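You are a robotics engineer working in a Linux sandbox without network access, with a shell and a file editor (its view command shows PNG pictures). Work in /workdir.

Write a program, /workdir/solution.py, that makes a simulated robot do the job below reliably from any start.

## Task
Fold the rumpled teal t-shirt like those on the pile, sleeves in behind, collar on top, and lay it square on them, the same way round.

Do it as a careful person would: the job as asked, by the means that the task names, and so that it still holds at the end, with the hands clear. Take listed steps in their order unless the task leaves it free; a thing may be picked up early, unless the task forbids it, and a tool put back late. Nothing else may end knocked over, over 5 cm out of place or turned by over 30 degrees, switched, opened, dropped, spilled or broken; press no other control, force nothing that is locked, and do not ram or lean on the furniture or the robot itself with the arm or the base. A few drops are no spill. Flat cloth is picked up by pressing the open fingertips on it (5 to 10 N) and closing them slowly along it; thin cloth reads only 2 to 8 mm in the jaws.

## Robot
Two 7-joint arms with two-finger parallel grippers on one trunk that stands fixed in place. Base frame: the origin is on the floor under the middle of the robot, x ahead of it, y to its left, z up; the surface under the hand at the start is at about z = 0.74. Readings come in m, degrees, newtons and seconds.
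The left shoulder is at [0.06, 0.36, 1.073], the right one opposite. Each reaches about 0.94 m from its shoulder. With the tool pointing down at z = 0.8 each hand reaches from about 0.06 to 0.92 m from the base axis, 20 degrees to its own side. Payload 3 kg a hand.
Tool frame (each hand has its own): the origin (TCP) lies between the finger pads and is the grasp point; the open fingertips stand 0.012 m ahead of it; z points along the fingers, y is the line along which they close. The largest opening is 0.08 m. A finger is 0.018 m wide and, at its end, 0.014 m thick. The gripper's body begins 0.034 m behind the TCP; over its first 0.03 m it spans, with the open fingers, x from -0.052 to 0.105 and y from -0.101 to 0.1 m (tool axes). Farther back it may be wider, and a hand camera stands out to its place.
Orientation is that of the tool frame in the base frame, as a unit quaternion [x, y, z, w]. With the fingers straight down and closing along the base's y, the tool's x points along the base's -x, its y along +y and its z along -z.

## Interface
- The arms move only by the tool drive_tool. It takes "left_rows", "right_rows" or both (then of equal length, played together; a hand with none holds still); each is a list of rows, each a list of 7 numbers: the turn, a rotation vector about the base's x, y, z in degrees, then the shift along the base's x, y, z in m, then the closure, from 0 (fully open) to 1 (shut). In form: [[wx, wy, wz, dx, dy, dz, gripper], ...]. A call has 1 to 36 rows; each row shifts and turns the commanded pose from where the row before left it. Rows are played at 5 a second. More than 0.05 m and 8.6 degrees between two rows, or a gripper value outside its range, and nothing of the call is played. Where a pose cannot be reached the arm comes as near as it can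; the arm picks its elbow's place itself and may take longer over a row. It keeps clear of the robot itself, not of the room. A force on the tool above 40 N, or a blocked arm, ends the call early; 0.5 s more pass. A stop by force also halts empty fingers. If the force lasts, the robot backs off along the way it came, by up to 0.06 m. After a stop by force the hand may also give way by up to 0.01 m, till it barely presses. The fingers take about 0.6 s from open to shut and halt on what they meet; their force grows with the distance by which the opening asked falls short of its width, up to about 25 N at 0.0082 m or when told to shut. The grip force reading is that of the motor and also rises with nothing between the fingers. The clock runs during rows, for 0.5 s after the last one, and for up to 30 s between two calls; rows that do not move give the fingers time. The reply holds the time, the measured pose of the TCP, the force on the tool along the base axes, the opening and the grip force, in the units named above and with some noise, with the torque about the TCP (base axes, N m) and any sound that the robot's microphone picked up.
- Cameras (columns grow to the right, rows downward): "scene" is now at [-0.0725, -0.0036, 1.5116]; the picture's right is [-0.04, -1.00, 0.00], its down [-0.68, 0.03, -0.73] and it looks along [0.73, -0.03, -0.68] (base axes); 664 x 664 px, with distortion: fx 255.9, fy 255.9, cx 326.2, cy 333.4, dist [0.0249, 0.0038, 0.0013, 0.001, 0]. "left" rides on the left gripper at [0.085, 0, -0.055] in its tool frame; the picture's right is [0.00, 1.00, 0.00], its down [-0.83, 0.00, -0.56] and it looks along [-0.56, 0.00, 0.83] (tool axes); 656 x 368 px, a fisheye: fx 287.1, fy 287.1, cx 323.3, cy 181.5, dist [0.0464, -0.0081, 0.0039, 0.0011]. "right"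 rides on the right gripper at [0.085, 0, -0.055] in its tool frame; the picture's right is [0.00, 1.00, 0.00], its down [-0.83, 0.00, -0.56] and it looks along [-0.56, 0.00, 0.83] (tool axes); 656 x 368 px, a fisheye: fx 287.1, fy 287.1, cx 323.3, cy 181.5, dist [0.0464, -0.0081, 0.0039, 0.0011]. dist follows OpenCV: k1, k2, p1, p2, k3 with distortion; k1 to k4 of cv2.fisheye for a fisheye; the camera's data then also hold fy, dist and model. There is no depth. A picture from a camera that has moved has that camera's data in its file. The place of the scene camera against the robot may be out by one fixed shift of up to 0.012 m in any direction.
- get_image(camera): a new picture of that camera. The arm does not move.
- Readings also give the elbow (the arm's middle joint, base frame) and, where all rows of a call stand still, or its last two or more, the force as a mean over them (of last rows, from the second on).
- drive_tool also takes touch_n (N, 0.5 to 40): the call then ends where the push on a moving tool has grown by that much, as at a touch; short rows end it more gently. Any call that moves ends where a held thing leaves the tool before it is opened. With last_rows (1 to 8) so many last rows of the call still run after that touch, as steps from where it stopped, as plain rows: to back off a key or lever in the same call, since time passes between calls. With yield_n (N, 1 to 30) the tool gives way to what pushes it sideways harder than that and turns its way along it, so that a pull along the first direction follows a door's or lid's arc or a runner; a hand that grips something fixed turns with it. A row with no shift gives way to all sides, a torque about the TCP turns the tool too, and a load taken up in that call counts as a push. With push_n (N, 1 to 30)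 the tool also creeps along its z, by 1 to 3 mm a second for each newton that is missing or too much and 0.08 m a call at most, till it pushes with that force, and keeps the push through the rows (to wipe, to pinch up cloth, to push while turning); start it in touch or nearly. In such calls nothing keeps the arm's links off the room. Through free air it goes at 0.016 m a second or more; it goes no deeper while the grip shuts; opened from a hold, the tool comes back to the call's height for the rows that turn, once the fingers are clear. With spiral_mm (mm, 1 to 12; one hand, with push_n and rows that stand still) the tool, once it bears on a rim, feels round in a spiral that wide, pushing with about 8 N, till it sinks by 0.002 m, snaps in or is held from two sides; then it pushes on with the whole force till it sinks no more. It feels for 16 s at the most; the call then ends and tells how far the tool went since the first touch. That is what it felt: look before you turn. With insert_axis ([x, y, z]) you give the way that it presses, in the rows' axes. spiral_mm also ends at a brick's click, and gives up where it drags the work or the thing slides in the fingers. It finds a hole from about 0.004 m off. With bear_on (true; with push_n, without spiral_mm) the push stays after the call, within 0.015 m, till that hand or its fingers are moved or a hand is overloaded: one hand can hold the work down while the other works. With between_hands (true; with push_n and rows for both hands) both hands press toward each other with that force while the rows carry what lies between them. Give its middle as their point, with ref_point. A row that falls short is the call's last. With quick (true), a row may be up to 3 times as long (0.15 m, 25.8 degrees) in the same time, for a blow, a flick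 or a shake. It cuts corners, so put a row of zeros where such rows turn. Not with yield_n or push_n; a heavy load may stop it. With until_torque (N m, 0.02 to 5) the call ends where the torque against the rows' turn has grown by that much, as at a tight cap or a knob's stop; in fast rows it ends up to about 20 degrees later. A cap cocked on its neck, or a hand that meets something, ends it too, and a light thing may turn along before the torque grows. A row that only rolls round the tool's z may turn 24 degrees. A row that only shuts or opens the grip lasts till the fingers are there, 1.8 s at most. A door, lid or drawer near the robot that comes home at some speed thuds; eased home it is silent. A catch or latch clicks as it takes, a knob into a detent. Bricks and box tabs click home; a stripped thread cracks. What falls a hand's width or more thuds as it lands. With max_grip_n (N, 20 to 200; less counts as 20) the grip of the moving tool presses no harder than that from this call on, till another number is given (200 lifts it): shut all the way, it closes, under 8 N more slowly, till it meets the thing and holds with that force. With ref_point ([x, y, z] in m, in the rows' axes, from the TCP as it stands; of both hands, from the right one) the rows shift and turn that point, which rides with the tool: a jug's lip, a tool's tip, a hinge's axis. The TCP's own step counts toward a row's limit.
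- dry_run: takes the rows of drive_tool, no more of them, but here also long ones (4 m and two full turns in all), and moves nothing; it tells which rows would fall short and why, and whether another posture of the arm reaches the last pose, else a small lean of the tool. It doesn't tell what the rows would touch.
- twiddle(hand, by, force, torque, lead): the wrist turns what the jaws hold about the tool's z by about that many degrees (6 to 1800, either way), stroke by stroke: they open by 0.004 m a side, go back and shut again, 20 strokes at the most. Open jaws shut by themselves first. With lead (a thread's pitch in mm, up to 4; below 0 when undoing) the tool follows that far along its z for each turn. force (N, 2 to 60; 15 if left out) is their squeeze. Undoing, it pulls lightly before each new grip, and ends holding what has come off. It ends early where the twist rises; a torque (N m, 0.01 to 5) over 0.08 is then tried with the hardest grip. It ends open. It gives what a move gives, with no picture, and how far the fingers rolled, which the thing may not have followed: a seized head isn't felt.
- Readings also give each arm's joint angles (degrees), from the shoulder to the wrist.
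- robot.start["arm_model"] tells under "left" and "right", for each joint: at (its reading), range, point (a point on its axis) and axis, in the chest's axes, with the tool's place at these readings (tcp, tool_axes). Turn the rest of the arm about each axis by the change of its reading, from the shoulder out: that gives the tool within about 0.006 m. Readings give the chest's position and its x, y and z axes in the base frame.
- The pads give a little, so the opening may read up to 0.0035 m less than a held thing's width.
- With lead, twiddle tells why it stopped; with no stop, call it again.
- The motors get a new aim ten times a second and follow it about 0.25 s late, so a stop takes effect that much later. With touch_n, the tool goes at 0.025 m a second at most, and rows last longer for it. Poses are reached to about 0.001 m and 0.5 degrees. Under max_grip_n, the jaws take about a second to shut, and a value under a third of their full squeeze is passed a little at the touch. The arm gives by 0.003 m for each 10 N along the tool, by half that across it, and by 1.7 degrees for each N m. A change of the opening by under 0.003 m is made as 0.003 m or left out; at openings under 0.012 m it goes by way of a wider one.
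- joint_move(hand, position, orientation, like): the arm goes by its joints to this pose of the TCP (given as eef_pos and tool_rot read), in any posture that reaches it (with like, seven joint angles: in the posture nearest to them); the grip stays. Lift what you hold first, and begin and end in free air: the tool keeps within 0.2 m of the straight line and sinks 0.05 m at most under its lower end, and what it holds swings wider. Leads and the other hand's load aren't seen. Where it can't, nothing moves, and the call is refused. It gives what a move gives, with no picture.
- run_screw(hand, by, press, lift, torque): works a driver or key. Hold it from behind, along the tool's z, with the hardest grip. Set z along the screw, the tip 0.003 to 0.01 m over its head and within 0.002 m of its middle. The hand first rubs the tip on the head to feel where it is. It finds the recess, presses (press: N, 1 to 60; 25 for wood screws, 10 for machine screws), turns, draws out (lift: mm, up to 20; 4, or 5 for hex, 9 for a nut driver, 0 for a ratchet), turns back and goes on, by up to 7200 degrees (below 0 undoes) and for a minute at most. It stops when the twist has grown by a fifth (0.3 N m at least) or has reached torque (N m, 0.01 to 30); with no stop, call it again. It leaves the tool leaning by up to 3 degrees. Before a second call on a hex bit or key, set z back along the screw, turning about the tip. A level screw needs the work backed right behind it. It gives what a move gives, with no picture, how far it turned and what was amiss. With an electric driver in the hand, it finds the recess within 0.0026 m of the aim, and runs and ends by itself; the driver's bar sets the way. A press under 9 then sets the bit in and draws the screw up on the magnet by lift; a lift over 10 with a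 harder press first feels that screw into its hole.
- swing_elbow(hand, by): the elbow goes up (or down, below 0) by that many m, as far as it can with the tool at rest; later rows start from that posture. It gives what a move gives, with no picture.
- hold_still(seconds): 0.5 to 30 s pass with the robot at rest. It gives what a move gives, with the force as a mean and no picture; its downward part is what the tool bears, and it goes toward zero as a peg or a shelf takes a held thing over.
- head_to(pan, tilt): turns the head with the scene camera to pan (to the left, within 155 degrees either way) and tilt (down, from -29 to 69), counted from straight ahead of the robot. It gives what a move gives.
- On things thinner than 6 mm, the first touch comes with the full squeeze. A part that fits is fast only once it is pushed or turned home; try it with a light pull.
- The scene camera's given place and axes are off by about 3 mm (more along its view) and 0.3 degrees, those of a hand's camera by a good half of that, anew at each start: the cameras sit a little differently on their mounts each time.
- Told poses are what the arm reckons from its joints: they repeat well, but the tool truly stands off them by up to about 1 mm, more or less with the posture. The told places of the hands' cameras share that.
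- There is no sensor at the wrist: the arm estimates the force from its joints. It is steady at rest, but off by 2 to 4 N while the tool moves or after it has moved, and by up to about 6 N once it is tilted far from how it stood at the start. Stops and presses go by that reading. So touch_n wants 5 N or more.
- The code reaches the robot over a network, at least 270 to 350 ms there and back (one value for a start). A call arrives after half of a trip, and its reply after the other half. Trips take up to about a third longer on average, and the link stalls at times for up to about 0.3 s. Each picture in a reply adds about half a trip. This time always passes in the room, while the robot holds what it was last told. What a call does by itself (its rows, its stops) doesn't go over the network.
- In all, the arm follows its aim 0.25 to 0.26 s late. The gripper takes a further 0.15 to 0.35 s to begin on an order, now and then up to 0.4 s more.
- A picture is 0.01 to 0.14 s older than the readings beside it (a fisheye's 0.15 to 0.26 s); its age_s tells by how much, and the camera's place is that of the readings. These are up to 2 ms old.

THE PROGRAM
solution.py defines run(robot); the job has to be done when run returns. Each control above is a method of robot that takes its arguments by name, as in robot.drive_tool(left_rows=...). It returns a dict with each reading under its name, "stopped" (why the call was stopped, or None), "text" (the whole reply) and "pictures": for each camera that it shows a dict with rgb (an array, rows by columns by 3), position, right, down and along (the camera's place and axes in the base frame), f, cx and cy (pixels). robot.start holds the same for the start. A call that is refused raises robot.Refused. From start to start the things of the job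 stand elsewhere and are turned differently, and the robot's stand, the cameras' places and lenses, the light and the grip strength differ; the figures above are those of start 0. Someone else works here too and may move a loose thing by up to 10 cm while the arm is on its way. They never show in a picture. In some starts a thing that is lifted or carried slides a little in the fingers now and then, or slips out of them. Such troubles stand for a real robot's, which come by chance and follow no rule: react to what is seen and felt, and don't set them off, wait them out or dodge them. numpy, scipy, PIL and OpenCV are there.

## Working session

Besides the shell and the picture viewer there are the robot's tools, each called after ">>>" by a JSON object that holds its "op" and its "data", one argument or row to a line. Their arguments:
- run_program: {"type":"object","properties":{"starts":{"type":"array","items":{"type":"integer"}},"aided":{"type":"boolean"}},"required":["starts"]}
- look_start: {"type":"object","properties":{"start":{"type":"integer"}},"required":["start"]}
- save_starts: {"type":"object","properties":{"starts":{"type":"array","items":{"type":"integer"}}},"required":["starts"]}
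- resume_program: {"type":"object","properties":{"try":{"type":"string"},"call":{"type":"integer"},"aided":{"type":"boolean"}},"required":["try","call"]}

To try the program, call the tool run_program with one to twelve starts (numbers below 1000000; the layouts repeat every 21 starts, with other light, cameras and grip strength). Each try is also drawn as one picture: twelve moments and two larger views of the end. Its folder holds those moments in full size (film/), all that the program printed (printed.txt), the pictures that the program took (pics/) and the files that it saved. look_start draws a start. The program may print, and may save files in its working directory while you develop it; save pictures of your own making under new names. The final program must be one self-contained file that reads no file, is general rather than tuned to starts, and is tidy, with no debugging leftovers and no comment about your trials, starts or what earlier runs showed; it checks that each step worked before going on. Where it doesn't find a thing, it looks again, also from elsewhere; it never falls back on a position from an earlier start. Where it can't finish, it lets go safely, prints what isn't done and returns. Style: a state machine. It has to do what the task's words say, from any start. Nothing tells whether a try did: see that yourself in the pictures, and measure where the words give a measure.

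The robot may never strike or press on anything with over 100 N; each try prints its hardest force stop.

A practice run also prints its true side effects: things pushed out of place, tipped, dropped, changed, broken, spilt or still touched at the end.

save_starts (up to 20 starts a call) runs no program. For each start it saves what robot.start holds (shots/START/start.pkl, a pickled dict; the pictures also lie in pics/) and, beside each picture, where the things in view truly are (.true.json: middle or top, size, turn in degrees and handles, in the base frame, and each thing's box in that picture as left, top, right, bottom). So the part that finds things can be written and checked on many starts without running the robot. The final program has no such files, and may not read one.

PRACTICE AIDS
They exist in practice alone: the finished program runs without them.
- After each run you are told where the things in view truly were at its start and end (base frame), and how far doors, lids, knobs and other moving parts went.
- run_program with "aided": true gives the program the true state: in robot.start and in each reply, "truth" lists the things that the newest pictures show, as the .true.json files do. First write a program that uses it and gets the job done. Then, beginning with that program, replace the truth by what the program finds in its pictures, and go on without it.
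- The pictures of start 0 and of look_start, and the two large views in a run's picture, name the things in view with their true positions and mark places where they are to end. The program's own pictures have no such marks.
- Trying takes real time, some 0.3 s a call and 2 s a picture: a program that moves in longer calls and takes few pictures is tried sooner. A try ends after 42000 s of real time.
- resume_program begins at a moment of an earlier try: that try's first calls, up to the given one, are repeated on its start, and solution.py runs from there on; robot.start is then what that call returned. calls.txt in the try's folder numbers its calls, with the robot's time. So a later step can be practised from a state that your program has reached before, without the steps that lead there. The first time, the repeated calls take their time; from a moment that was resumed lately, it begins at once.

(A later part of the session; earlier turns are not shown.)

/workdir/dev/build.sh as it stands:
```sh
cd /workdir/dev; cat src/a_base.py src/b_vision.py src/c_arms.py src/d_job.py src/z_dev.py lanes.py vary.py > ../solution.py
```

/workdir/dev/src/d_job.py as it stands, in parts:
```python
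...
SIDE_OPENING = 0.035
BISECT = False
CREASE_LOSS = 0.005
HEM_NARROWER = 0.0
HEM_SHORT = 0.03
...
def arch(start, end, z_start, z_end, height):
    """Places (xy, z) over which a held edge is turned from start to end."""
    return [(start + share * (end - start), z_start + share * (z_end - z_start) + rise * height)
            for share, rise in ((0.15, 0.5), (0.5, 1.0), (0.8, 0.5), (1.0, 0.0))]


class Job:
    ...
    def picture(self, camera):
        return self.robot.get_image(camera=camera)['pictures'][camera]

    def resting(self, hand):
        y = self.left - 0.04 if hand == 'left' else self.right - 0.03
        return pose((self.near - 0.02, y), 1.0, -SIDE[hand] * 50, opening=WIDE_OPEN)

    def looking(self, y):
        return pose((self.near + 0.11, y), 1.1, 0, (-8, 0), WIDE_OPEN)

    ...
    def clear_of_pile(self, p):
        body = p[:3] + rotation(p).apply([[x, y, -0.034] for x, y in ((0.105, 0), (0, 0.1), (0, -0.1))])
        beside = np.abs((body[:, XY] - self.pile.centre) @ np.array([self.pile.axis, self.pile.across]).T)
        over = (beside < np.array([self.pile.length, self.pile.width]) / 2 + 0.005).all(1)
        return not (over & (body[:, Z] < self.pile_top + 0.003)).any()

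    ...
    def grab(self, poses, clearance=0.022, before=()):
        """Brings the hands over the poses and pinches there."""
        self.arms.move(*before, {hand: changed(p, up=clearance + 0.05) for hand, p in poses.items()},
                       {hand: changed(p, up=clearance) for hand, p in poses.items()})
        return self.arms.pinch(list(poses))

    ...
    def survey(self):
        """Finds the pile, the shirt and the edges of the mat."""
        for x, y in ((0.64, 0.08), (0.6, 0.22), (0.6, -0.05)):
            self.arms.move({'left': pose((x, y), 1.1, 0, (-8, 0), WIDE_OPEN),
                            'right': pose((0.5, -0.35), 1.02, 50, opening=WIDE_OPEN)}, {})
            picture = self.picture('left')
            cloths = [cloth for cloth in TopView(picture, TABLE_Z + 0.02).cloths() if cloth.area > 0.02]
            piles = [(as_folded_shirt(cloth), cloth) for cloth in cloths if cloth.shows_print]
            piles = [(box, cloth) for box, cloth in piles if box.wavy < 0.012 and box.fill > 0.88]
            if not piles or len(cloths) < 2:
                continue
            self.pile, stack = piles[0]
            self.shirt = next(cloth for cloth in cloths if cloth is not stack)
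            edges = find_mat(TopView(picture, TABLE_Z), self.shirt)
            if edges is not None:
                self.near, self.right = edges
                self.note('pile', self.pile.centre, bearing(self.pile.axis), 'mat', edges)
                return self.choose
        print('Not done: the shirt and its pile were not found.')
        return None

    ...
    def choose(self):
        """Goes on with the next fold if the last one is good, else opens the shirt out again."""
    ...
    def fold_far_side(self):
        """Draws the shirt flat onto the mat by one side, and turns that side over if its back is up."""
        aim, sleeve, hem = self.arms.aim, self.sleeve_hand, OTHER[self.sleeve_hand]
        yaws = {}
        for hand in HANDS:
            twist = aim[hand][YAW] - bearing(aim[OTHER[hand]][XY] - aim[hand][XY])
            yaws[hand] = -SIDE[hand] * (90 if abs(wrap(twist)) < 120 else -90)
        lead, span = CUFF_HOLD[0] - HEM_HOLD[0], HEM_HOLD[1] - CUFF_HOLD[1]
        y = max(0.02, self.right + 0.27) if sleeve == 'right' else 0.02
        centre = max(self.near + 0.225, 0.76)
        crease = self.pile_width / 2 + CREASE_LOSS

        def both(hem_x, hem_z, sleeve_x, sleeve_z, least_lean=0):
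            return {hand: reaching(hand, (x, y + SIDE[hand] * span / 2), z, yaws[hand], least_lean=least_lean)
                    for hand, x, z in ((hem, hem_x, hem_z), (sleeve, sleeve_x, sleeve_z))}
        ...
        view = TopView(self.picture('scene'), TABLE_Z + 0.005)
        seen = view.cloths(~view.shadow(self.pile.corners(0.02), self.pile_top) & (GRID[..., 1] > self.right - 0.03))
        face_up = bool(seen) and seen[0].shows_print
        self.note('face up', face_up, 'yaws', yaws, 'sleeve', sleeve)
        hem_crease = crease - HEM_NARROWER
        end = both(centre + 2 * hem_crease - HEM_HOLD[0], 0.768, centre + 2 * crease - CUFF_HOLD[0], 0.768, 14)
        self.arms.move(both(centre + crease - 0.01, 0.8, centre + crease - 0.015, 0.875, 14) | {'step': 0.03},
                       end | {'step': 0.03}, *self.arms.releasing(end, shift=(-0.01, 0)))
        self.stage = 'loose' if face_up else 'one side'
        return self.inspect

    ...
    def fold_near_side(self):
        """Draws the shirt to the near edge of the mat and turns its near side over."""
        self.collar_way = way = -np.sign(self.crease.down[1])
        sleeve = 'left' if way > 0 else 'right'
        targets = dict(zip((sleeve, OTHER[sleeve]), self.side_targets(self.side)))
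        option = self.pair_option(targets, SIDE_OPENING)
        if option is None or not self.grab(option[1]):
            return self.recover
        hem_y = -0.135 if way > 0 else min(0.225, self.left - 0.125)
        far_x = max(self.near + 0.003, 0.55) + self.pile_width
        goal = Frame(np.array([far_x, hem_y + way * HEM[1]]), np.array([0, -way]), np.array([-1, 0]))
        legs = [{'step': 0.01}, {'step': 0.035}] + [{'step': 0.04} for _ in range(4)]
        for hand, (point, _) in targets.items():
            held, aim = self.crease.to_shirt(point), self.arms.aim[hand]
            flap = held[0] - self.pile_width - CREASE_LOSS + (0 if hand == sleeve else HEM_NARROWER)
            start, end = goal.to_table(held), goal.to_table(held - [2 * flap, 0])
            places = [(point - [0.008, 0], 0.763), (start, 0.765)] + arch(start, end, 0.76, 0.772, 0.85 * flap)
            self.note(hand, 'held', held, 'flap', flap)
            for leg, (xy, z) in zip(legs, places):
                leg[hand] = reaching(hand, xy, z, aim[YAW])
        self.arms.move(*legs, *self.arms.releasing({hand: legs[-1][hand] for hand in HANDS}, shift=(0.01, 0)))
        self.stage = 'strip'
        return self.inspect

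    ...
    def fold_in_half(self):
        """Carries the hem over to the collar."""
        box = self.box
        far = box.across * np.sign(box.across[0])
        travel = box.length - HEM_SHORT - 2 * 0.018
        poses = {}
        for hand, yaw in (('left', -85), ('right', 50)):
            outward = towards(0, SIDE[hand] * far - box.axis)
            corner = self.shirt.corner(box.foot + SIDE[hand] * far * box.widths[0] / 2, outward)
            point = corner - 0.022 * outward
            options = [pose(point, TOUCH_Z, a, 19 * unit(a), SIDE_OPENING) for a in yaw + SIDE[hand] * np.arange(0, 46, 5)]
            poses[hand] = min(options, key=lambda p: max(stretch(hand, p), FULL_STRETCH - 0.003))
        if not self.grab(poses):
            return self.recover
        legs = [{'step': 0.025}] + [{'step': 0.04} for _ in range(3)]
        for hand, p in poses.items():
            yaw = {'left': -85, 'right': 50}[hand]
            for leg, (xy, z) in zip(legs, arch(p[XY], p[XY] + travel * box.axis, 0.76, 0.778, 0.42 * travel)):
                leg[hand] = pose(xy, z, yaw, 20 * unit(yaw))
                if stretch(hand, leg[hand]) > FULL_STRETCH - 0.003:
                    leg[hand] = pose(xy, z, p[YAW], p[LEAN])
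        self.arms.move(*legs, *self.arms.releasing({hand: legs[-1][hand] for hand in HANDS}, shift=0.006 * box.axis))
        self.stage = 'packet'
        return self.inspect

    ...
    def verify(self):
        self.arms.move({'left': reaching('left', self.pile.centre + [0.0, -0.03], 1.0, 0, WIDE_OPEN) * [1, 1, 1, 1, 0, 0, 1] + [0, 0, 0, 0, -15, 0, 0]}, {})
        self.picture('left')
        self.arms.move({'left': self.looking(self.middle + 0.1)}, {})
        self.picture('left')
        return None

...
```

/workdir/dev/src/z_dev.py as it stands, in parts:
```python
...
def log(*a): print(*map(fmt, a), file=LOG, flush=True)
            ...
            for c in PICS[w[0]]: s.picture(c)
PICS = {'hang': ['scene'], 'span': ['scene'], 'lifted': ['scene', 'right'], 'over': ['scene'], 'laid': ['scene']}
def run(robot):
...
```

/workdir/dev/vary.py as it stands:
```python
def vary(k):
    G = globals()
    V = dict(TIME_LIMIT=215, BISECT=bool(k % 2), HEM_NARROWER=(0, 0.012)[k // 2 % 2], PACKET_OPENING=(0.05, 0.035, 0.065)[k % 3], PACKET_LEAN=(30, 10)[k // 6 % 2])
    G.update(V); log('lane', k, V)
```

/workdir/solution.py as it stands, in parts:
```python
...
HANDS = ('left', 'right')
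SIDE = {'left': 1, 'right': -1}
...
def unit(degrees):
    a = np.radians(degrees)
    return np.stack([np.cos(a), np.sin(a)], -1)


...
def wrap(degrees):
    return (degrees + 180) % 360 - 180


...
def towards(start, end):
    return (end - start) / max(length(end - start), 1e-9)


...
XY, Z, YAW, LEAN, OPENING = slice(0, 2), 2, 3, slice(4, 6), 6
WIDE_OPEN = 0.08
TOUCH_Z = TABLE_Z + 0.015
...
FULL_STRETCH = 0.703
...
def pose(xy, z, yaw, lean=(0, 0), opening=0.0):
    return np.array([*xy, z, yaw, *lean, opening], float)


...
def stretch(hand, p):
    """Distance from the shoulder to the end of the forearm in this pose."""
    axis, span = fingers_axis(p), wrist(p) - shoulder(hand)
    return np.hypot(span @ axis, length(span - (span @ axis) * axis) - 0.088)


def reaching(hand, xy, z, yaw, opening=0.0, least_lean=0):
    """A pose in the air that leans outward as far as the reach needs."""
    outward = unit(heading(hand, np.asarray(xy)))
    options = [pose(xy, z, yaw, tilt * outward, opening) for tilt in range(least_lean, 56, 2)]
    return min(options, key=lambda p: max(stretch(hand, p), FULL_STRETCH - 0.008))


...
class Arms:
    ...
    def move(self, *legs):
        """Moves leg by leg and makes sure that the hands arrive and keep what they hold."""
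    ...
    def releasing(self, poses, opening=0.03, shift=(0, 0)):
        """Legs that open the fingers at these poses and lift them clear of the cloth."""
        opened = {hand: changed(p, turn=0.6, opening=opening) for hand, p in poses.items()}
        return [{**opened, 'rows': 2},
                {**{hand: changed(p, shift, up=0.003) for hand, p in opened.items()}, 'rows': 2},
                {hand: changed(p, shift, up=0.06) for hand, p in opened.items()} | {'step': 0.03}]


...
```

```bash
cd /workdir/dev; python3 - <<'E'
s=open('src/d_job.py').read()
s=s.replace("(90 if abs(wrap(twist)) < 120 else -90)","(90 if abs(wrap(twist)) < 120 else -70)")
old=s[s.index("        self.arms.move({'left': reaching('left', self.pile.centre + [0.0, -0.03]"):s.index("        self.picture('left')\n        self.arms.move({'left': self.looking(self.middle + 0.1)}")]
s=s.replace(old,"        self.arms.move({'left': pose(self.pile.centre - [0.05, 0.02], 1.03, 0, (-8, 0), WIDE_OPEN)}, {})\n")
s=s.replace("self.stage = 'loose' if face_up else 'one side'","self.stage = 'loose' if face_up and FLIP else 'one side'").replace("BISECT = False\n","BISECT = False\nFLIP = True\n")
open('src/d_job.py','w').write(s)
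s=open('src/z_dev.py').read()
s=s.replace("PICS = {","""    def choose(s):
        t = s.arms.reading['time']; nxt = super().choose()
        if nxt and nxt.__name__ in ('take_tip', 'take_side') and t > LOOSE_LIMIT: log('CAP'); return None
        return nxt
LOOSE_LIMIT = 125
PICS = {""")
open('src/z_dev.py','w').write(s)
E
sed -i 's/TIME_LIMIT=215,/TIME_LIMIT=215, FLIP=k%3!=1,/' vary.py; sh build.sh; python3 fake2.py /workdir/solution.py 0 1 2 3 4 5 6 7 8 9 10 11 2>&1 | cut -c1-200
```

```text
   0 fold_in_half CLOSE  [  0.74  -0.12   0.83 -50.    12.21 -14.55   0.  ] [ 0.59 -0.12  0.83 50.   12.21 14.55  0.  ]
0 time 161 cpu 3.1 verify
1 time 154 cpu 2.6 verify
   2 fold_in_half REACH left 0.71 [  0.719  -0.145   0.778 -85.      1.656 -18.928   0.   ]
2 time 138 cpu 2.7 verify
   3 fold_in_half REACH left 0.708 [  0.719  -0.143   0.781 -84.4     1.656 -18.928   0.   ]
   3 lay_on_pile CLOSE  [ 0.64 -0.14  0.96  0.    1.31 -1.16  0.  ] [ 0.5  -0.25  1.   50.    0.    0.    0.  ]
3 time 180 cpu 3.9 verify
4 time 137 cpu 3.1 verify
5 time 151 cpu 3.4 verify
   6 fold_in_half REACH left 0.721 [  0.739  -0.135   0.778 -85.      1.656 -18.928   0.   ]
   6 lay_on_pile CLOSE  [ 0.66 -0.11  0.93  0.    3.42 -2.93  0.  ] [ 0.55 -0.26  1.   50.    0.    0.    0.  ]
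6 time 162 cpu 3.3 verify
   7 fold_in_half REACH left 0.713 [  0.743  -0.122   0.801 -85.      1.685 -19.26    0.   ]
   7 inspect REACH left 0.717 [  0.737  -0.136   0.862 -76.727   0.778 -17.207   0.   ]
7 time 156 cpu 2.9 verify
   8 fold_in_half PILE left [  0.719   0.227   0.778 -85.      1.743 -19.924   0.   ]
8 time 137 cpu 2.5 verify
   9 fold_in_half PILE left [  0.719   0.23    0.78  -84.4     1.743 -19.924   0.   ]
9 time 182 cpu 3.8 verify
   10 fold_in_half REACH left 0.713 [  0.741  -0.124   0.801 -85.      1.685 -19.26    0.   ]
   10 inspect REACH left 0.716 [  0.735  -0.139   0.862 -76.727   0.778 -17.207   0.   ]
10 time 138 cpu 2.7 verify
   11 fold_in_half REACH left 0.712 [  0.743  -0.12    0.801 -85.      1.685 -19.26    0.   ]
   11 inspect REACH left 0.716 [  0.737  -0.134   0.862 -76.727   0.778 -17.207   0.   ]
11 time 155 cpu 2.8 verify
```

```bash
cd /workdir/dev; python3 - <<'E'
s=open('src/d_job.py').read()
old=s[s.index("        poses = {}\n        for hand, yaw in (('left', -85)"):s.index("        self.arms.move(*legs, *self.arms.releasing({hand: legs[-1][hand] for hand in HANDS}, shift=0.006")]
new='''
        def leaning_apart(hand, xy, z, opening=0.0):
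            yaws = (-85, -100, -70, -115, -55, -130, -40) if hand == 'left' else (50, 35)
            options = [pose(xy, z, yaw, 19 * unit(yaw), opening) for yaw in yaws]
            return min(options, key=lambda p: max(stretch(hand, p), FULL_STRETCH - 0.003) - self.clear_of_pile(p))

        poses = {}
        for hand in HANDS:
            outward = towards(0, SIDE[hand] * far - box.axis)
            corner = self.shirt.corner(box.foot + SIDE[hand] * far * box.widths[0] / 2, outward)
            poses[hand] = leaning_apart(hand, corner - 0.022 * outward, TOUCH_Z, SIDE_OPENING)
        if not self.grab(poses):
            return self.recover
        legs = [{'step': 0.025}] + [{'step': 0.04} for _ in range(3)]
        for hand, p in poses.items():
            for leg, (xy, z) in zip(legs, arch(p[XY], p[XY] + travel * box.axis, 0.76, 0.778, 0.42 * travel)):
                leg[hand] = leaning_apart(hand, xy, z)
'''
s=s.replace(old,new).replace("max(self.near + 0.003, 0.55)","max(self.near + 0.003, 0.53)").replace("else self.right - 0.03\n","else -0.34\n")
open('src/d_job.py','w').write(s)
E
sh build.sh; python3 fake2.py /workdir/solution.py 0 1 2 3 4 5 6 7 8 9 10 11 2>&1 | cut -c1-200
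```

```text
   0 fold_in_half CLOSE  [  0.74  -0.12   0.83 -40.    14.55 -12.21   0.  ] [ 0.59 -0.12  0.83 50.   12.21 14.55  0.  ]
0 time 161 cpu 3.3 verify
1 time 155 cpu 2.9 verify
   2 fold_in_half CLOSE  [  0.72  -0.15   0.78 -55.    10.9  -15.56   0.  ] [ 0.57 -0.15  0.78 50.   12.21 14.55  0.  ]
2 time 138 cpu 2.7 verify
3 time 181 cpu 3.5 verify
4 time 137 cpu 2.7 verify
5 time 151 cpu 3.0 verify
   6 fold_in_half CLOSE  [  0.74  -0.11   0.8  -55.    10.26 -14.45   0.  ] [ 0.59 -0.11  0.8  50.   12.21 14.55  0.  ]
6 time 163 cpu 3.4 verify
   7 fold_in_half CLOSE  [  0.74  -0.12   0.8  -55.    10.26 -14.45   0.  ] [ 0.59 -0.12  0.8  50.   12.21 14.55  0.  ]
   7 fold_in_half REACH left 0.711 [  0.743  -0.145   0.778 -40.     14.555 -12.213   0.   ]
7 time 156 cpu 3.0 verify
   8 fold_in_half PILE left [  0.719   0.233   0.781 -69.4     6.498 -17.854   0.   ]
8 time 137 cpu 2.7 verify
   9 fold_in_half PILE left [  0.719   0.23    0.78  -84.4     1.656 -18.928   0.   ]
9 time 182 cpu 3.7 verify
   10 fold_in_half CLOSE  [  0.74  -0.12   0.8  -55.    10.26 -14.45   0.  ] [ 0.59 -0.12  0.8  50.   12.21 14.55  0.  ]
   10 fold_in_half REACH left 0.71 [  0.741  -0.147   0.778 -40.     14.555 -12.213   0.   ]
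10 time 137 cpu 2.8 verify
   11 fold_in_half CLOSE  [  0.74  -0.12   0.8  -55.    10.26 -14.45   0.  ] [ 0.59 -0.12  0.8  50.   12.21 14.55  0.  ]
   11 fold_in_half REACH left 0.709 [  0.743  -0.143   0.778 -40.     14.555 -12.213   0.   ]
11 time 154 cpu 2.9 verify
```

```bash
cd /workdir/dev; python3 - <<'E'
s=open('src/d_job.py').read()
s=s.replace("hem_y = -0.135 if way > 0 else","hem_y = (-0.135 if self.near > 0.545 else -0.155) if way > 0 else")
open('src/d_job.py','w').write(s)
E
sh build.sh; python3 fake2.py /workdir/solution.py 8 9 2>&1 | cut -c1-200
```

```text
8 time 136 cpu 2.8 verify
9 time 181 cpu 3.8 verify
```

>>> {"op": "run_program", "data": {
  "starts": [0,1,2,3,4,5,6,7,8,9,10,11],
  "aided": true
}}

```text
start 0: the program ran to its end; ended at 3 s after 2 calls; force stops 0; side effects: none; picture: runs/008_start0/film.png
truly, at the start (base frame, m): teal school t-shirt middle [0.711, 0.084, 0.766], its own corners (two of the hem, then the upper outer ends) [[0.727, 0.074, 0.741], [0.704, 0.137, 0.741], [0.689, 0.176, 0.745], [0.763, 0.0, 0.741]], the middle of its top edge [0.731, 0.197, 0.741], 24% lying open; suede brush middle [0.583, -0.375, 0.76], turned 0.0 degrees; folded school t-shirt middle [0.801, 0.487, 0.771], turned -89.0 degrees; folded school t-shirt middle [0.799, 0.49, 0.75], turned -91.0 degrees; dubbin pot middle [0.533, -0.47, 0.762], turned -80.0 degrees
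truly, at the end (base frame, m): teal school t-shirt middle [0.711, 0.084, 0.766], its own corners (two of the hem, then the upper outer ends) [[0.727, 0.074, 0.741], [0.704, 0.137, 0.741], [0.689, 0.176, 0.745], [0.763, 0.0, 0.741]], the middle of its top edge [0.731, 0.197, 0.741], 24% lying open; suede brush middle [0.583, -0.375, 0.76], turned 0.0 degrees; dubbin pot middle [0.533, -0.47, 0.762], turned -80.0 degrees; bootlace box middle [0.633, -0.47, 0.755], turned -5.0 degrees; label feeder middle [0.794, -0.44, 0.777], turned -90.0 degrees; small brown carton left bottom flap middle [0.541, -0.645, 0.748], turned to 0.0 degrees (shut 90.0, open 0.0); small brown carton left wall middle [0.623, -0.645, 0.748], turned to 2.0 degrees (shut 90.0, open 0.0); small brown carton front bottom flap middle [0.537, -0.68, 0.742], turned to 0.0 degrees (shut 90.0, open 0.0); small brown carton middle [0.623, -0.68, 0.742], turned -90.0 degrees
truly, parts that move: small brown carton left bottom flap turns from 90 (shut) to 0 (open) degrees: 0 at the start, 0 to 0 on the way, 0 at the end; small brown carton left wall turns from 90 (shut) to 0 (open) degrees: 2 at the start, 2 to 2 on the way, 2 at the end; small brown carton front bottom flap turns from 90 (shut) to 0 (open) degrees: 0 at the start, 0 to 0 on the way, 0 at the end
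CRASH

start 1: the program ran to its end; ended at 3 s after 2 calls; force stops 0; side effects: none; picture: runs/008_start1/film.png
truly, at the start (base frame, m): teal school t-shirt middle [0.69, 0.098, 0.766], its own corners (two of the hem, then the upper outer ends) [[0.703, 0.085, 0.741], [0.696, 0.151, 0.741], [0.691, 0.193, 0.745], [0.72, 0.004, 0.741]], the middle of its top edge [0.737, 0.203, 0.741], 24% lying open; suede brush middle [0.533, -0.325, 0.76], turned 0.0 degrees; dubbin pot middle [0.483, -0.42, 0.762], turned -80.0 degrees; bootlace box middle [0.583, -0.42, 0.755], turned -5.0 degrees; label feeder middle [0.744, -0.39, 0.777], turned -90.0 degrees
truly, at the end (base frame, m): teal school t-shirt middle [0.69, 0.098, 0.766], its own corners (two of the hem, then the upper outer ends) [[0.703, 0.085, 0.741], [0.696, 0.151, 0.741], [0.691, 0.193, 0.745], [0.72, 0.004, 0.741]], the middle of its top edge [0.737, 0.203, 0.741], 24% lying open; suede brush middle [0.533, -0.325, 0.76], turned 0.0 degrees; dubbin pot middle [0.483, -0.42, 0.762], turned -80.0 degrees; bootlace box middle [0.583, -0.42, 0.755], turned -5.0 degrees; label feeder middle [0.744, -0.39, 0.777], turned -90.0 degrees; small brown carton left bottom flap middle [0.49, -0.595, 0.748], turned to 0.0 degrees (shut 90.0, open 0.0); small brown carton left wall middle [0.573, -0.595, 0.748], turned to 2.0 degrees (shut 90.0, open 0.0); small brown carton front bottom flap middle [0.486, -0.63, 0.742], turned to 0.0 degrees (shut 90.0, open 0.0); small brown carton left top flap middle [0.655, -0.595, 0.748], turned to 0.0 degrees (shut 90.0, open 0.0); small brown carton middle [0.573, -0.63, 0.742], turned -90.0 degrees; small brown carton front top flap middle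 [0.659, -0.63, 0.742], turned to 0.0 degrees (shut 90.0, open 0.0)
truly, parts that move: small brown carton left bottom flap turns from 90 (shut) to 0 (open) degrees: 0 at the start, 0 to 0 on the way, 0 at the end; small brown carton left wall turns from 90 (shut) to 0 (open) degrees: 2 at the start, 2 to 2 on the way, 2 at the end; small brown carton front bottom flap turns from 90 (shut) to 0 (open) degrees: 0 at the start, 0 to 0 on the way, 0 at the end; small brown carton left top flap turns from 90 (shut) to 0 (open) degrees: 0 at the start, 0 to 0 on the way, 0 at the end; small brown carton front top flap turns from 90 (shut) to 0 (open) degrees: 0 at the start, 0 to 0 on the way, 0 at the end
CRASH

start 2: the program ran to its end; ended at 3 s after 2 calls; force stops 0; side effects: none; picture: runs/008_start2/film.png
truly, at the start (base frame, m): teal school t-shirt middle [0.709, -0.014, 0.766], its own corners (two of the hem, then the upper outer ends) [[0.724, -0.025, 0.741], [0.707, 0.04, 0.741], [0.695, 0.08, 0.745], [0.753, -0.102, 0.741]], the middle of its top edge [0.739, 0.097, 0.741], 24% lying open; suede brush middle [0.533, -0.425, 0.76], turned 0.0 degrees; folded school t-shirt middle [0.751, 0.437, 0.771], turned -89.0 degrees; label feeder middle [0.744, -0.49, 0.777], turned -90.0 degrees; folded school t-shirt middle [0.749, 0.44, 0.75], turned -91.0 degrees; bootlace box middle [0.583, -0.52, 0.755], turned -5.0 degrees
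truly, at the end (base frame, m): teal school t-shirt middle [0.709, -0.014, 0.766], its own corners (two of the hem, then the upper outer ends) [[0.724, -0.025, 0.741], [0.707, 0.04, 0.741], [0.695, 0.08, 0.745], [0.753, -0.102, 0.741]], the middle of its top edge [0.739, 0.097, 0.741], 24% lying open; suede brush middle [0.533, -0.425, 0.76], turned 0.0 degrees; dubbin pot middle [0.483, -0.52, 0.762], turned -80.0 degrees; bootlace box middle [0.583, -0.52, 0.755], turned -5.0 degrees; label feeder middle [0.744, -0.49, 0.777], turned -90.0 degrees; small brown carton left bottom flap middle [0.49, -0.695, 0.748], turned to 0.0 degrees (shut 90.0, open 0.0); small brown carton left wall middle [0.573, -0.695, 0.748], turned to 2.0 degrees (shut 90.0, open 0.0)
truly, parts that move: small brown carton left bottom flap turns from 90 (shut) to 0 (open) degrees: 0 at the start, 0 to 0 on the way, 0 at the end; small brown carton left wall turns from 90 (shut) to 0 (open) degrees: 2 at the start, 2 to 2 on the way, 2 at the end
CRASH

start 3: the program ran to its end; ended at 3 s after 2 calls; force stops 0; side effects: none; picture: runs/008_start3/film.png
truly, at the start (base frame, m): teal school t-shirt middle [0.695, 0.164, 0.766], its own corners (two of the hem, then the upper outer ends) [[0.714, 0.165, 0.741], [0.66, 0.204, 0.741], [0.625, 0.228, 0.745], [0.785, 0.124, 0.741]], the middle of its top edge [0.648, 0.269, 0.741], 24% lying open; suede brush middle [0.533, -0.325, 0.76], turned 0.0 degrees; dubbin pot middle [0.483, -0.42, 0.762], turned -80.0 degrees; folded school t-shirt middle [0.751, 0.537, 0.771], turned -89.0 degrees; bootlace box middle [0.583, -0.42, 0.755], turned -5.0 degrees; folded school t-shirt middle [0.749, 0.54, 0.75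], turned -91.0 degrees; label feeder middle [0.744, -0.39, 0.777], turned -90.0 degrees
truly, at the end (base frame, m): teal school t-shirt middle [0.695, 0.164, 0.766], its own corners (two of the hem, then the upper outer ends) [[0.714, 0.165, 0.741], [0.66, 0.204, 0.741], [0.625, 0.228, 0.745], [0.785, 0.124, 0.741]], the middle of its top edge [0.648, 0.269, 0.741], 24% lying open; suede brush middle [0.533, -0.325, 0.76], turned 0.0 degrees; dubbin pot middle [0.483, -0.42, 0.762], turned -80.0 degrees; bootlace box middle [0.583, -0.42, 0.755], turned -5.0 degrees; label feeder middle [0.744, -0.39, 0.777], turned -90.0 degrees; small brown carton left bottom flap middle [0.49, -0.595, 0.748], turned to 0.0 degrees (shut 90.0, open 0.0); small brown carton left wall middle [0.573, -0.595, 0.748], turned to 2.0 degrees (shut 90.0, open 0.0); small brown carton front bottom flap middle [0.486, -0.63, 0.742], turned to 0.0 degrees (shut 90.0, open 0.0); small brown carton left top flap middle [0.655, -0.595, 0.748], turned to 0.0 degrees (shut 90.0, open 0.0); small brown carton middle [0.573, -0.63, 0.742], turned -90.0 degrees; small brown carton front top flap middle [0.659, -0.63, 0.742], turned to 0.0 degrees (shut 90.0, open 0.0)
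truly, parts that move: small brown carton left bottom flap turns from 90 (shut) to 0 (open) degrees: 0 at the start, 0 to 0 on the way, 0 at the end; small brown carton left wall turns from 90 (shut) to 0 (open) degrees: 2 at the start, 2 to 2 on the way, 2 at the end; small brown carton front bottom flap turns from 90 (shut) to 0 (open) degrees: 0 at the start, 0 to 0 on the way, 0 at the end; small brown carton left top flap turns from 90 (shut) to 0 (open) degrees: 0 at the start, 0 to 0 on the way, 0 at the end; small brown carton front top flap turns from 90 (shut) to 0 (open) degrees: 0 at the start, 0 to 0 on the way, 0 at the end
CRASH

start 4: the program ran to its end; ended at 3 s after 2 calls; force stops 0; side effects: none; picture: runs/008_start4/film.png
truly, at the start (base frame, m): teal school t-shirt middle [0.669, 0.072, 0.766], its own corners (two of the hem, then the upper outer ends) [[0.683, 0.059, 0.741], [0.675, 0.125, 0.741], [0.669, 0.167, 0.745], [0.701, -0.021, 0.741]], the middle of its top edge [0.714, 0.178, 0.741], 24% lying open; suede brush middle [0.533, -0.325, 0.76], turned 0.0 degrees; label feeder middle [0.744, -0.39, 0.777], turned -90.0 degrees; bootlace box middle [0.583, -0.42, 0.755], turned -5.0 degrees; dubbin pot middle [0.483, -0.42, 0.762], turned -80.0 degrees
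truly, at the end (base frame, m): teal school t-shirt middle [0.669, 0.072, 0.766], its own corners (two of the hem, then the upper outer ends) [[0.683, 0.059, 0.741], [0.675, 0.125, 0.741], [0.669, 0.167, 0.745], [0.701, -0.021, 0.741]], the middle of its top edge [0.714, 0.178, 0.741], 24% lying open; suede brush middle [0.533, -0.325, 0.76], turned 0.0 degrees; dubbin pot middle [0.483, -0.42, 0.762], turned -80.0 degrees; bootlace box middle [0.583, -0.42, 0.755], turned -5.0 degrees; label feeder middle [0.744, -0.39, 0.777], turned -90.0 degrees; small brown carton left bottom flap middle [0.49, -0.595, 0.748], turned to 0.0 degrees (shut 90.0, open 0.0); small brown carton left wall middle [0.573, -0.595, 0.748], turned to 2.0 degrees (shut 90.0, open 0.0); small brown carton front bottom flap middle [0.486, -0.63, 0.742], turned to 0.0 degrees (shut 90.0, open 0.0); small brown carton left top flap middle [0.655, -0.595, 0.748], turned to 0.0 degrees (shut 90.0, open 0.0); small brown carton middle [0.573, -0.63, 0.742], turned -90.0 degrees; small brown carton front top flap middle [0.659, -0.63, 0.742], turned to 0.0 degrees (shut 90.0, open 0.0)
truly, parts that move: small brown carton left bottom flap turns from 90 (shut) to 0 (open) degrees: 0 at the start, 0 to 0 on the way, 0 at the end; small brown carton left wall turns from 90 (shut) to 0 (open) degrees: 2 at the start, 2 to 2 on the way, 2 at the end; small brown carton front bottom flap turns from 90 (shut) to 0 (open) degrees: 0 at the start, 0 to 0 on the way, 0 at the end; small brown carton left top flap turns from 90 (shut) to 0 (open) degrees: 0 at the start, 0 to 0 on the way, 0 at the end; small brown carton front top flap turns from 90 (shut) to 0 (open) degrees: 0 at the start, 0 to 0 on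 the way, 0 at the end
CRASH

start 5: the program ran to its end; ended at 3 s after 2 calls; force stops 0; side effects: none; picture: runs/008_start5/film.png
truly, at the start (base frame, m): teal school t-shirt middle [0.658, 0.116, 0.766], its own corners (two of the hem, then the upper outer ends) [[0.676, 0.11, 0.741], [0.64, 0.166, 0.741], [0.616, 0.201, 0.745], [0.727, 0.045, 0.741]], the middle of its top edge [0.653, 0.231, 0.741], 24% lying open; folded school t-shirt middle [0.751, 0.487, 0.771], turned -89.0 degrees; suede brush middle [0.533, -0.375, 0.76], turned 0.0 degrees; folded school t-shirt middle [0.749, 0.49, 0.75], turned -91.0 degrees; dubbin pot middle [0.483, -0.47, 0.762], turned -80.0 degrees; bootlace box middle [0.583, -0.47, 0.755], turned -5.0 degrees; label feeder middle [0.744, -0.44, 0.777], turned -90.0 degrees
truly, at the end (base frame, m): teal school t-shirt middle [0.658, 0.116, 0.766], its own corners (two of the hem, then the upper outer ends) [[0.676, 0.11, 0.741], [0.64, 0.166, 0.741], [0.616, 0.201, 0.745], [0.727, 0.045, 0.741]], the middle of its top edge [0.653, 0.231, 0.741], 24% lying open; suede brush middle [0.533, -0.375, 0.76], turned 0.0 degrees; dubbin pot middle [0.483, -0.47, 0.762], turned -80.0 degrees; bootlace box middle [0.583, -0.47, 0.755], turned -5.0 degrees; label feeder middle [0.744, -0.44, 0.777], turned -90.0 degrees; small brown carton left bottom flap middle [0.49, -0.645, 0.748], turned to 0.0 degrees (shut 90.0, open 0.0); small brown carton left wall middle [0.573, -0.645, 0.748], turned to 2.0 degrees (shut 90.0, open 0.0); small brown carton left top flap middle [0.655, -0.645, 0.748], turned to 0.0 degrees (shut 90.0, open 0.0); small brown carton front bottom flap middle [0.486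, -0.68, 0.742], turned to 0.0 degrees (shut 90.0, open 0.0); small brown carton middle [0.573, -0.68, 0.742], turned -90.0 degrees
truly, parts that move: small brown carton left bottom flap turns from 90 (shut) to 0 (open) degrees: 0 at the start, 0 to 0 on the way, 0 at the end; small brown carton left wall turns from 90 (shut) to 0 (open) degrees: 2 at the start, 2 to 2 on the way, 2 at the end; small brown carton left top flap turns from 90 (shut) to 0 (open) degrees: 0 at the start, 0 to 0 on the way, 0 at the end; small brown carton front bottom flap turns from 90 (shut) to 0 (open) degrees: 0 at the start, 0 to 0 on the way, 0 at the end
CRASH

start 6: the program ran to its end; ended at 3 s after 2 calls; force stops 0; side effects: none; picture: runs/008_start6/film.png
truly, at the start (base frame, m): teal school t-shirt middle [0.727, 0.164, 0.766], its own corners (two of the hem, then the upper outer ends) [[0.744, 0.157, 0.741], [0.714, 0.216, 0.741], [0.695, 0.254, 0.745], [0.788, 0.087, 0.741]], the middle of its top edge [0.734, 0.279, 0.741], 24% lying open; suede brush middle [0.583, -0.325, 0.76], turned 0.0 degrees; label feeder middle [0.794, -0.39, 0.777], turned -90.0 degrees; bootlace box middle [0.633, -0.42, 0.755], turned -5.0 degrees; folded school t-shirt middle [0.801, 0.537, 0.771], turned -89.0 degrees; dubbin pot middle [0.533, -0.42, 0.762], turned -80.0 degrees
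truly, at the end (base frame, m): teal school t-shirt middle [0.727, 0.164, 0.766], its own corners (two of the hem, then the upper outer ends) [[0.744, 0.157, 0.741], [0.714, 0.216, 0.741], [0.695, 0.254, 0.745], [0.788, 0.087, 0.741]], the middle of its top edge [0.734, 0.279, 0.741], 24% lying open; dubbin pot middle [0.533, -0.42, 0.762], turned -80.0 degrees; suede brush middle [0.583, -0.325, 0.76], turned 0.0 degrees; bootlace box middle [0.633, -0.42, 0.755], turned -5.0 degrees; small brown carton left bottom flap middle [0.541, -0.595, 0.748], turned to 0.0 degrees (shut 90.0, open 0.0); small brown carton left wall middle [0.623, -0.595, 0.748], turned to 2.0 degrees (shut 90.0, open 0.0); label feeder middle [0.794, -0.39, 0.777], turned -90.0 degrees; small brown carton front bottom flap middle [0.537, -0.63, 0.742], turned to 0.0 degrees (shut 90.0, open 0.0); small brown carton middle [0.623, -0.63, 0.742], turned -90.0 degrees; small brown carton left top flap middle [0.705, -0.595, 0.748], turned to 0.0 degrees (shut 90.0, open 0.0); small brown carton front top flap middle [0.709, -0.63, 0.742], turned to 0.0 degrees (shut 90.0, open 0.0)
truly, parts that move: small brown carton left bottom flap turns from 90 (shut) to 0 (open) degrees: 0 at the start, 0 to 0 on the way, 0 at the end; small brown carton left wall turns from 90 (shut) to 0 (open) degrees: 2 at the start, 2 to 2 on the way, 2 at the end; small brown carton front bottom flap turns from 90 (shut) to 0 (open) degrees: 0 at the start, 0 to 0 on the way, 0 at the end; small brown carton left top flap turns from 90 (shut) to 0 (open) degrees: 0 at the start, 0 to 0 on the way, 0 at the end; small brown carton front top flap turns from 90 (shut) to 0 (open) degrees: 0 at the start, 0 to 0 on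 the way, 0 at the end
CRASH

start 7: the program ran to its end; ended at 3 s after 2 calls; force stops 0; side effects: none; picture: runs/008_start7/film.png
truly, at the start (base frame, m): teal school t-shirt middle [0.712, -0.005, 0.766], its own corners (two of the hem, then the upper outer ends) [[0.73, -0.011, 0.741], [0.693, 0.045, 0.741], [0.669, 0.08, 0.745], [0.782, -0.075, 0.741]], the middle of its top edge [0.705, 0.11, 0.741], 24% lying open; suede brush middle [0.583, -0.425, 0.76], turned 0.0 degrees; folded school t-shirt middle [0.801, 0.437, 0.771], turned -89.0 degrees; dubbin pot middle [0.533, -0.52, 0.762], turned -80.0 degrees; bootlace box middle [0.633, -0.52, 0.755], turned -5.0 degrees; folded school t-shirt middle [0.799, 0.44, 0.75], turned -91.0 degrees; label feeder middle [0.794, -0.49, 0.777], turned -90.0 degrees
truly, at the end (base frame, m): teal school t-shirt middle [0.712, -0.005, 0.766], its own corners (two of the hem, then the upper outer ends) [[0.73, -0.011, 0.741], [0.693, 0.045, 0.741], [0.669, 0.08, 0.745], [0.782, -0.075, 0.741]], the middle of its top edge [0.705, 0.11, 0.741], 24% lying open; suede brush middle [0.583, -0.425, 0.76], turned 0.0 degrees; dubbin pot middle [0.533, -0.52, 0.762], turned -80.0 degrees; bootlace box middle [0.633, -0.52, 0.755], turned -5.0 degrees; label feeder middle [0.794, -0.49, 0.777], turned -90.0 degrees; small brown carton left bottom flap middle [0.54, -0.695, 0.748], turned to 0.0 degrees (shut 90.0, open 0.0)
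truly, parts that move: small brown carton left bottom flap turns from 90 (shut) to 0 (open) degrees: 0 at the start, 0 to 0 on the way, 0 at the end
CRASH

start 8: the program ran to its end; ended at 3 s after 2 calls; force stops 0; side effects: none; picture: runs/008_start8/film.png
truly, at the start (base frame, m): teal school t-shirt middle [0.687, -0.037, 0.766], its own corners (two of the hem, then the upper outer ends) [[0.703, -0.047, 0.741], [0.679, 0.016, 0.741], [0.663, 0.055, 0.745], [0.74, -0.12, 0.741]], the middle of its top edge [0.704, 0.076, 0.741], 24% lying open; suede brush middle [0.533, -0.425, 0.76], turned 0.0 degrees; folded school t-shirt middle [0.751, 0.437, 0.771], turned -89.0 degrees; folded school t-shirt middle [0.749, 0.44, 0.75], turned -91.0 degrees; bootlace box middle [0.583, -0.52, 0.755], turned -5.0 degrees; dubbin pot middle [0.483, -0.52, 0.762], turned -80.0 degrees; label feeder middle [0.744, -0.49, 0.777], turned -90.0 degrees
truly, at the end (base frame, m): teal school t-shirt middle [0.687, -0.037, 0.766], its own corners (two of the hem, then the upper outer ends) [[0.703, -0.047, 0.741], [0.679, 0.016, 0.741], [0.663, 0.055, 0.745], [0.74, -0.12, 0.741]], the middle of its top edge [0.704, 0.076, 0.741], 24% lying open; suede brush middle [0.533, -0.425, 0.76], turned 0.0 degrees; dubbin pot middle [0.483, -0.52, 0.762], turned -80.0 degrees; bootlace box middle [0.583, -0.52, 0.755], turned -5.0 degrees; label feeder middle [0.744, -0.49, 0.777], turned -90.0 degrees; small brown carton left bottom flap middle [0.49, -0.695, 0.748], turned to 0.0 degrees (shut 90.0, open 0.0); small brown carton left wall middle [0.573, -0.695, 0.748], turned to 2.0 degrees (shut 90.0, open 0.0)
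truly, parts that move: small brown carton left bottom flap turns from 90 (shut) to 0 (open) degrees: 0 at the start, 0 to 0 on the way, 0 at the end; small brown carton left wall turns from 90 (shut) to 0 (open) degrees: 2 at the start, 2 to 2 on the way, 2 at the end
CRASH

start 9: the program ran to its end; ended at 3 s after 2 calls; force stops 0; side effects: none; picture: runs/008_start9/film.png
truly, at the start (base frame, m): teal school t-shirt middle [0.655, 0.017, 0.766], its own corners (two of the hem, then the upper outer ends) [[0.673, 0.013, 0.741], [0.631, 0.065, 0.741], [0.604, 0.097, 0.745], [0.731, -0.046, 0.741]], the middle of its top edge [0.637, 0.131, 0.741], 24% lying open; folded school t-shirt middle [0.751, 0.437, 0.771], turned -89.0 degrees; suede brush middle [0.533, -0.425, 0.76], turned 0.0 degrees; folded school t-shirt middle [0.749, 0.44, 0.75], turned -91.0 degrees; dubbin pot middle [0.483, -0.52, 0.762], turned -80.0 degrees; bootlace box middle [0.583, -0.52, 0.755], turned -5.0 degrees
truly, at the end (base frame, m): teal school t-shirt middle [0.655, 0.017, 0.766], its own corners (two of the hem, then the upper outer ends) [[0.673, 0.013, 0.741], [0.631, 0.065, 0.741], [0.604, 0.097, 0.745], [0.731, -0.046, 0.741]], the middle of its top edge [0.637, 0.131, 0.741], 24% lying open; suede brush middle [0.533, -0.425, 0.76], turned 0.0 degrees; dubbin pot middle [0.483, -0.52, 0.762], turned -80.0 degrees; bootlace box middle [0.583, -0.52, 0.755], turned -5.0 degrees; label feeder middle [0.744, -0.49, 0.777], turned -90.0 degrees; small brown carton left bottom flap middle [0.49, -0.695, 0.748], turned to 0.0 degrees (shut 90.0, open 0.0); small brown carton left wall middle [0.573, -0.695, 0.748], turned to 2.0 degrees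 (shut 90.0, open 0.0)
truly, parts that move: small brown carton left bottom flap turns from 90 (shut) to 0 (open) degrees: 0 at the start, 0 to 0 on the way, 0 at the end; small brown carton left wall turns from 90 (shut) to 0 (open) degrees: 2 at the start, 2 to 2 on the way, 2 at the end
CRASH

start 10: the program ran to its end; ended at 3 s after 2 calls; force stops 0; side effects: none; picture: runs/008_start10/film.png
truly, at the start (base frame, m): teal school t-shirt middle [0.711, -0.034, 0.766], its own corners (two of the hem, then the upper outer ends) [[0.726, -0.045, 0.741], [0.711, 0.02, 0.741], [0.7, 0.061, 0.745], [0.753, -0.123, 0.741]], the middle of its top edge [0.744, 0.076, 0.741], 24% lying open; suede brush middle [0.583, -0.425, 0.76], turned 0.0 degrees; label feeder middle [0.794, -0.49, 0.777], turned -90.0 degrees; bootlace box middle [0.633, -0.52, 0.755], turned -5.0 degrees; dubbin pot middle [0.533, -0.52, 0.762], turned -80.0 degrees
truly, at the end (base frame, m): teal school t-shirt middle [0.711, -0.034, 0.766], its own corners (two of the hem, then the upper outer ends) [[0.726, -0.045, 0.741], [0.711, 0.02, 0.741], [0.7, 0.061, 0.745], [0.753, -0.123, 0.741]], the middle of its top edge [0.744, 0.076, 0.741], 24% lying open; suede brush middle [0.583, -0.425, 0.76], turned 0.0 degrees; dubbin pot middle [0.533, -0.52, 0.762], turned -80.0 degrees; bootlace box middle [0.633, -0.52, 0.755], turned -5.0 degrees; label feeder middle [0.794, -0.49, 0.777], turned -90.0 degrees; small brown carton left bottom flap middle [0.54, -0.695, 0.748], turned to 0.0 degrees (shut 90.0, open 0.0)
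truly, parts that move: small brown carton left bottom flap turns from 90 (shut) to 0 (open) degrees: 0 at the start, 0 to 0 on the way, 0 at the end
CRASH

start 11: the program ran to its end; ended at 3 s after 2 calls; force stops 0; side effects: none; picture: runs/008_start11/film.png
truly, at the start (base frame, m): teal school t-shirt middle [0.703, 0.033, 0.766], its own corners (two of the hem, then the upper outer ends) [[0.718, 0.022, 0.741], [0.703, 0.087, 0.741], [0.693, 0.128, 0.745], [0.744, -0.057, 0.741]], the middle of its top edge [0.737, 0.143, 0.741], 24% lying open; suede brush middle [0.583, -0.425, 0.76], turned 0.0 degrees; label feeder middle [0.794, -0.49, 0.777], turned -90.0 degrees; bootlace box middle [0.633, -0.52, 0.755], turned -5.0 degrees; dubbin pot middle [0.533, -0.52, 0.762], turned -80.0 degrees
truly, at the end (base frame, m): teal school t-shirt middle [0.703, 0.033, 0.766], its own corners (two of the hem, then the upper outer ends) [[0.718, 0.022, 0.741], [0.703, 0.087, 0.741], [0.693, 0.128, 0.745], [0.744, -0.057, 0.741]], the middle of its top edge [0.737, 0.143, 0.741], 24% lying open; suede brush middle [0.583, -0.425, 0.76], turned 0.0 degrees; dubbin pot middle [0.533, -0.52, 0.762], turned -80.0 degrees; bootlace box middle [0.633, -0.52, 0.755], turned -5.0 degrees; label feeder middle [0.794, -0.49, 0.777], turned -90.0 degrees; small brown carton left bottom flap middle [0.54, -0.695, 0.748], turned to 0.0 degrees (shut 90.0, open 0.0)
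truly, parts that move: small brown carton left bottom flap turns from 90 (shut) to 0 (open) degrees: 0 at the start, 0 to 0 on the way, 0 at the end
CRASH
```

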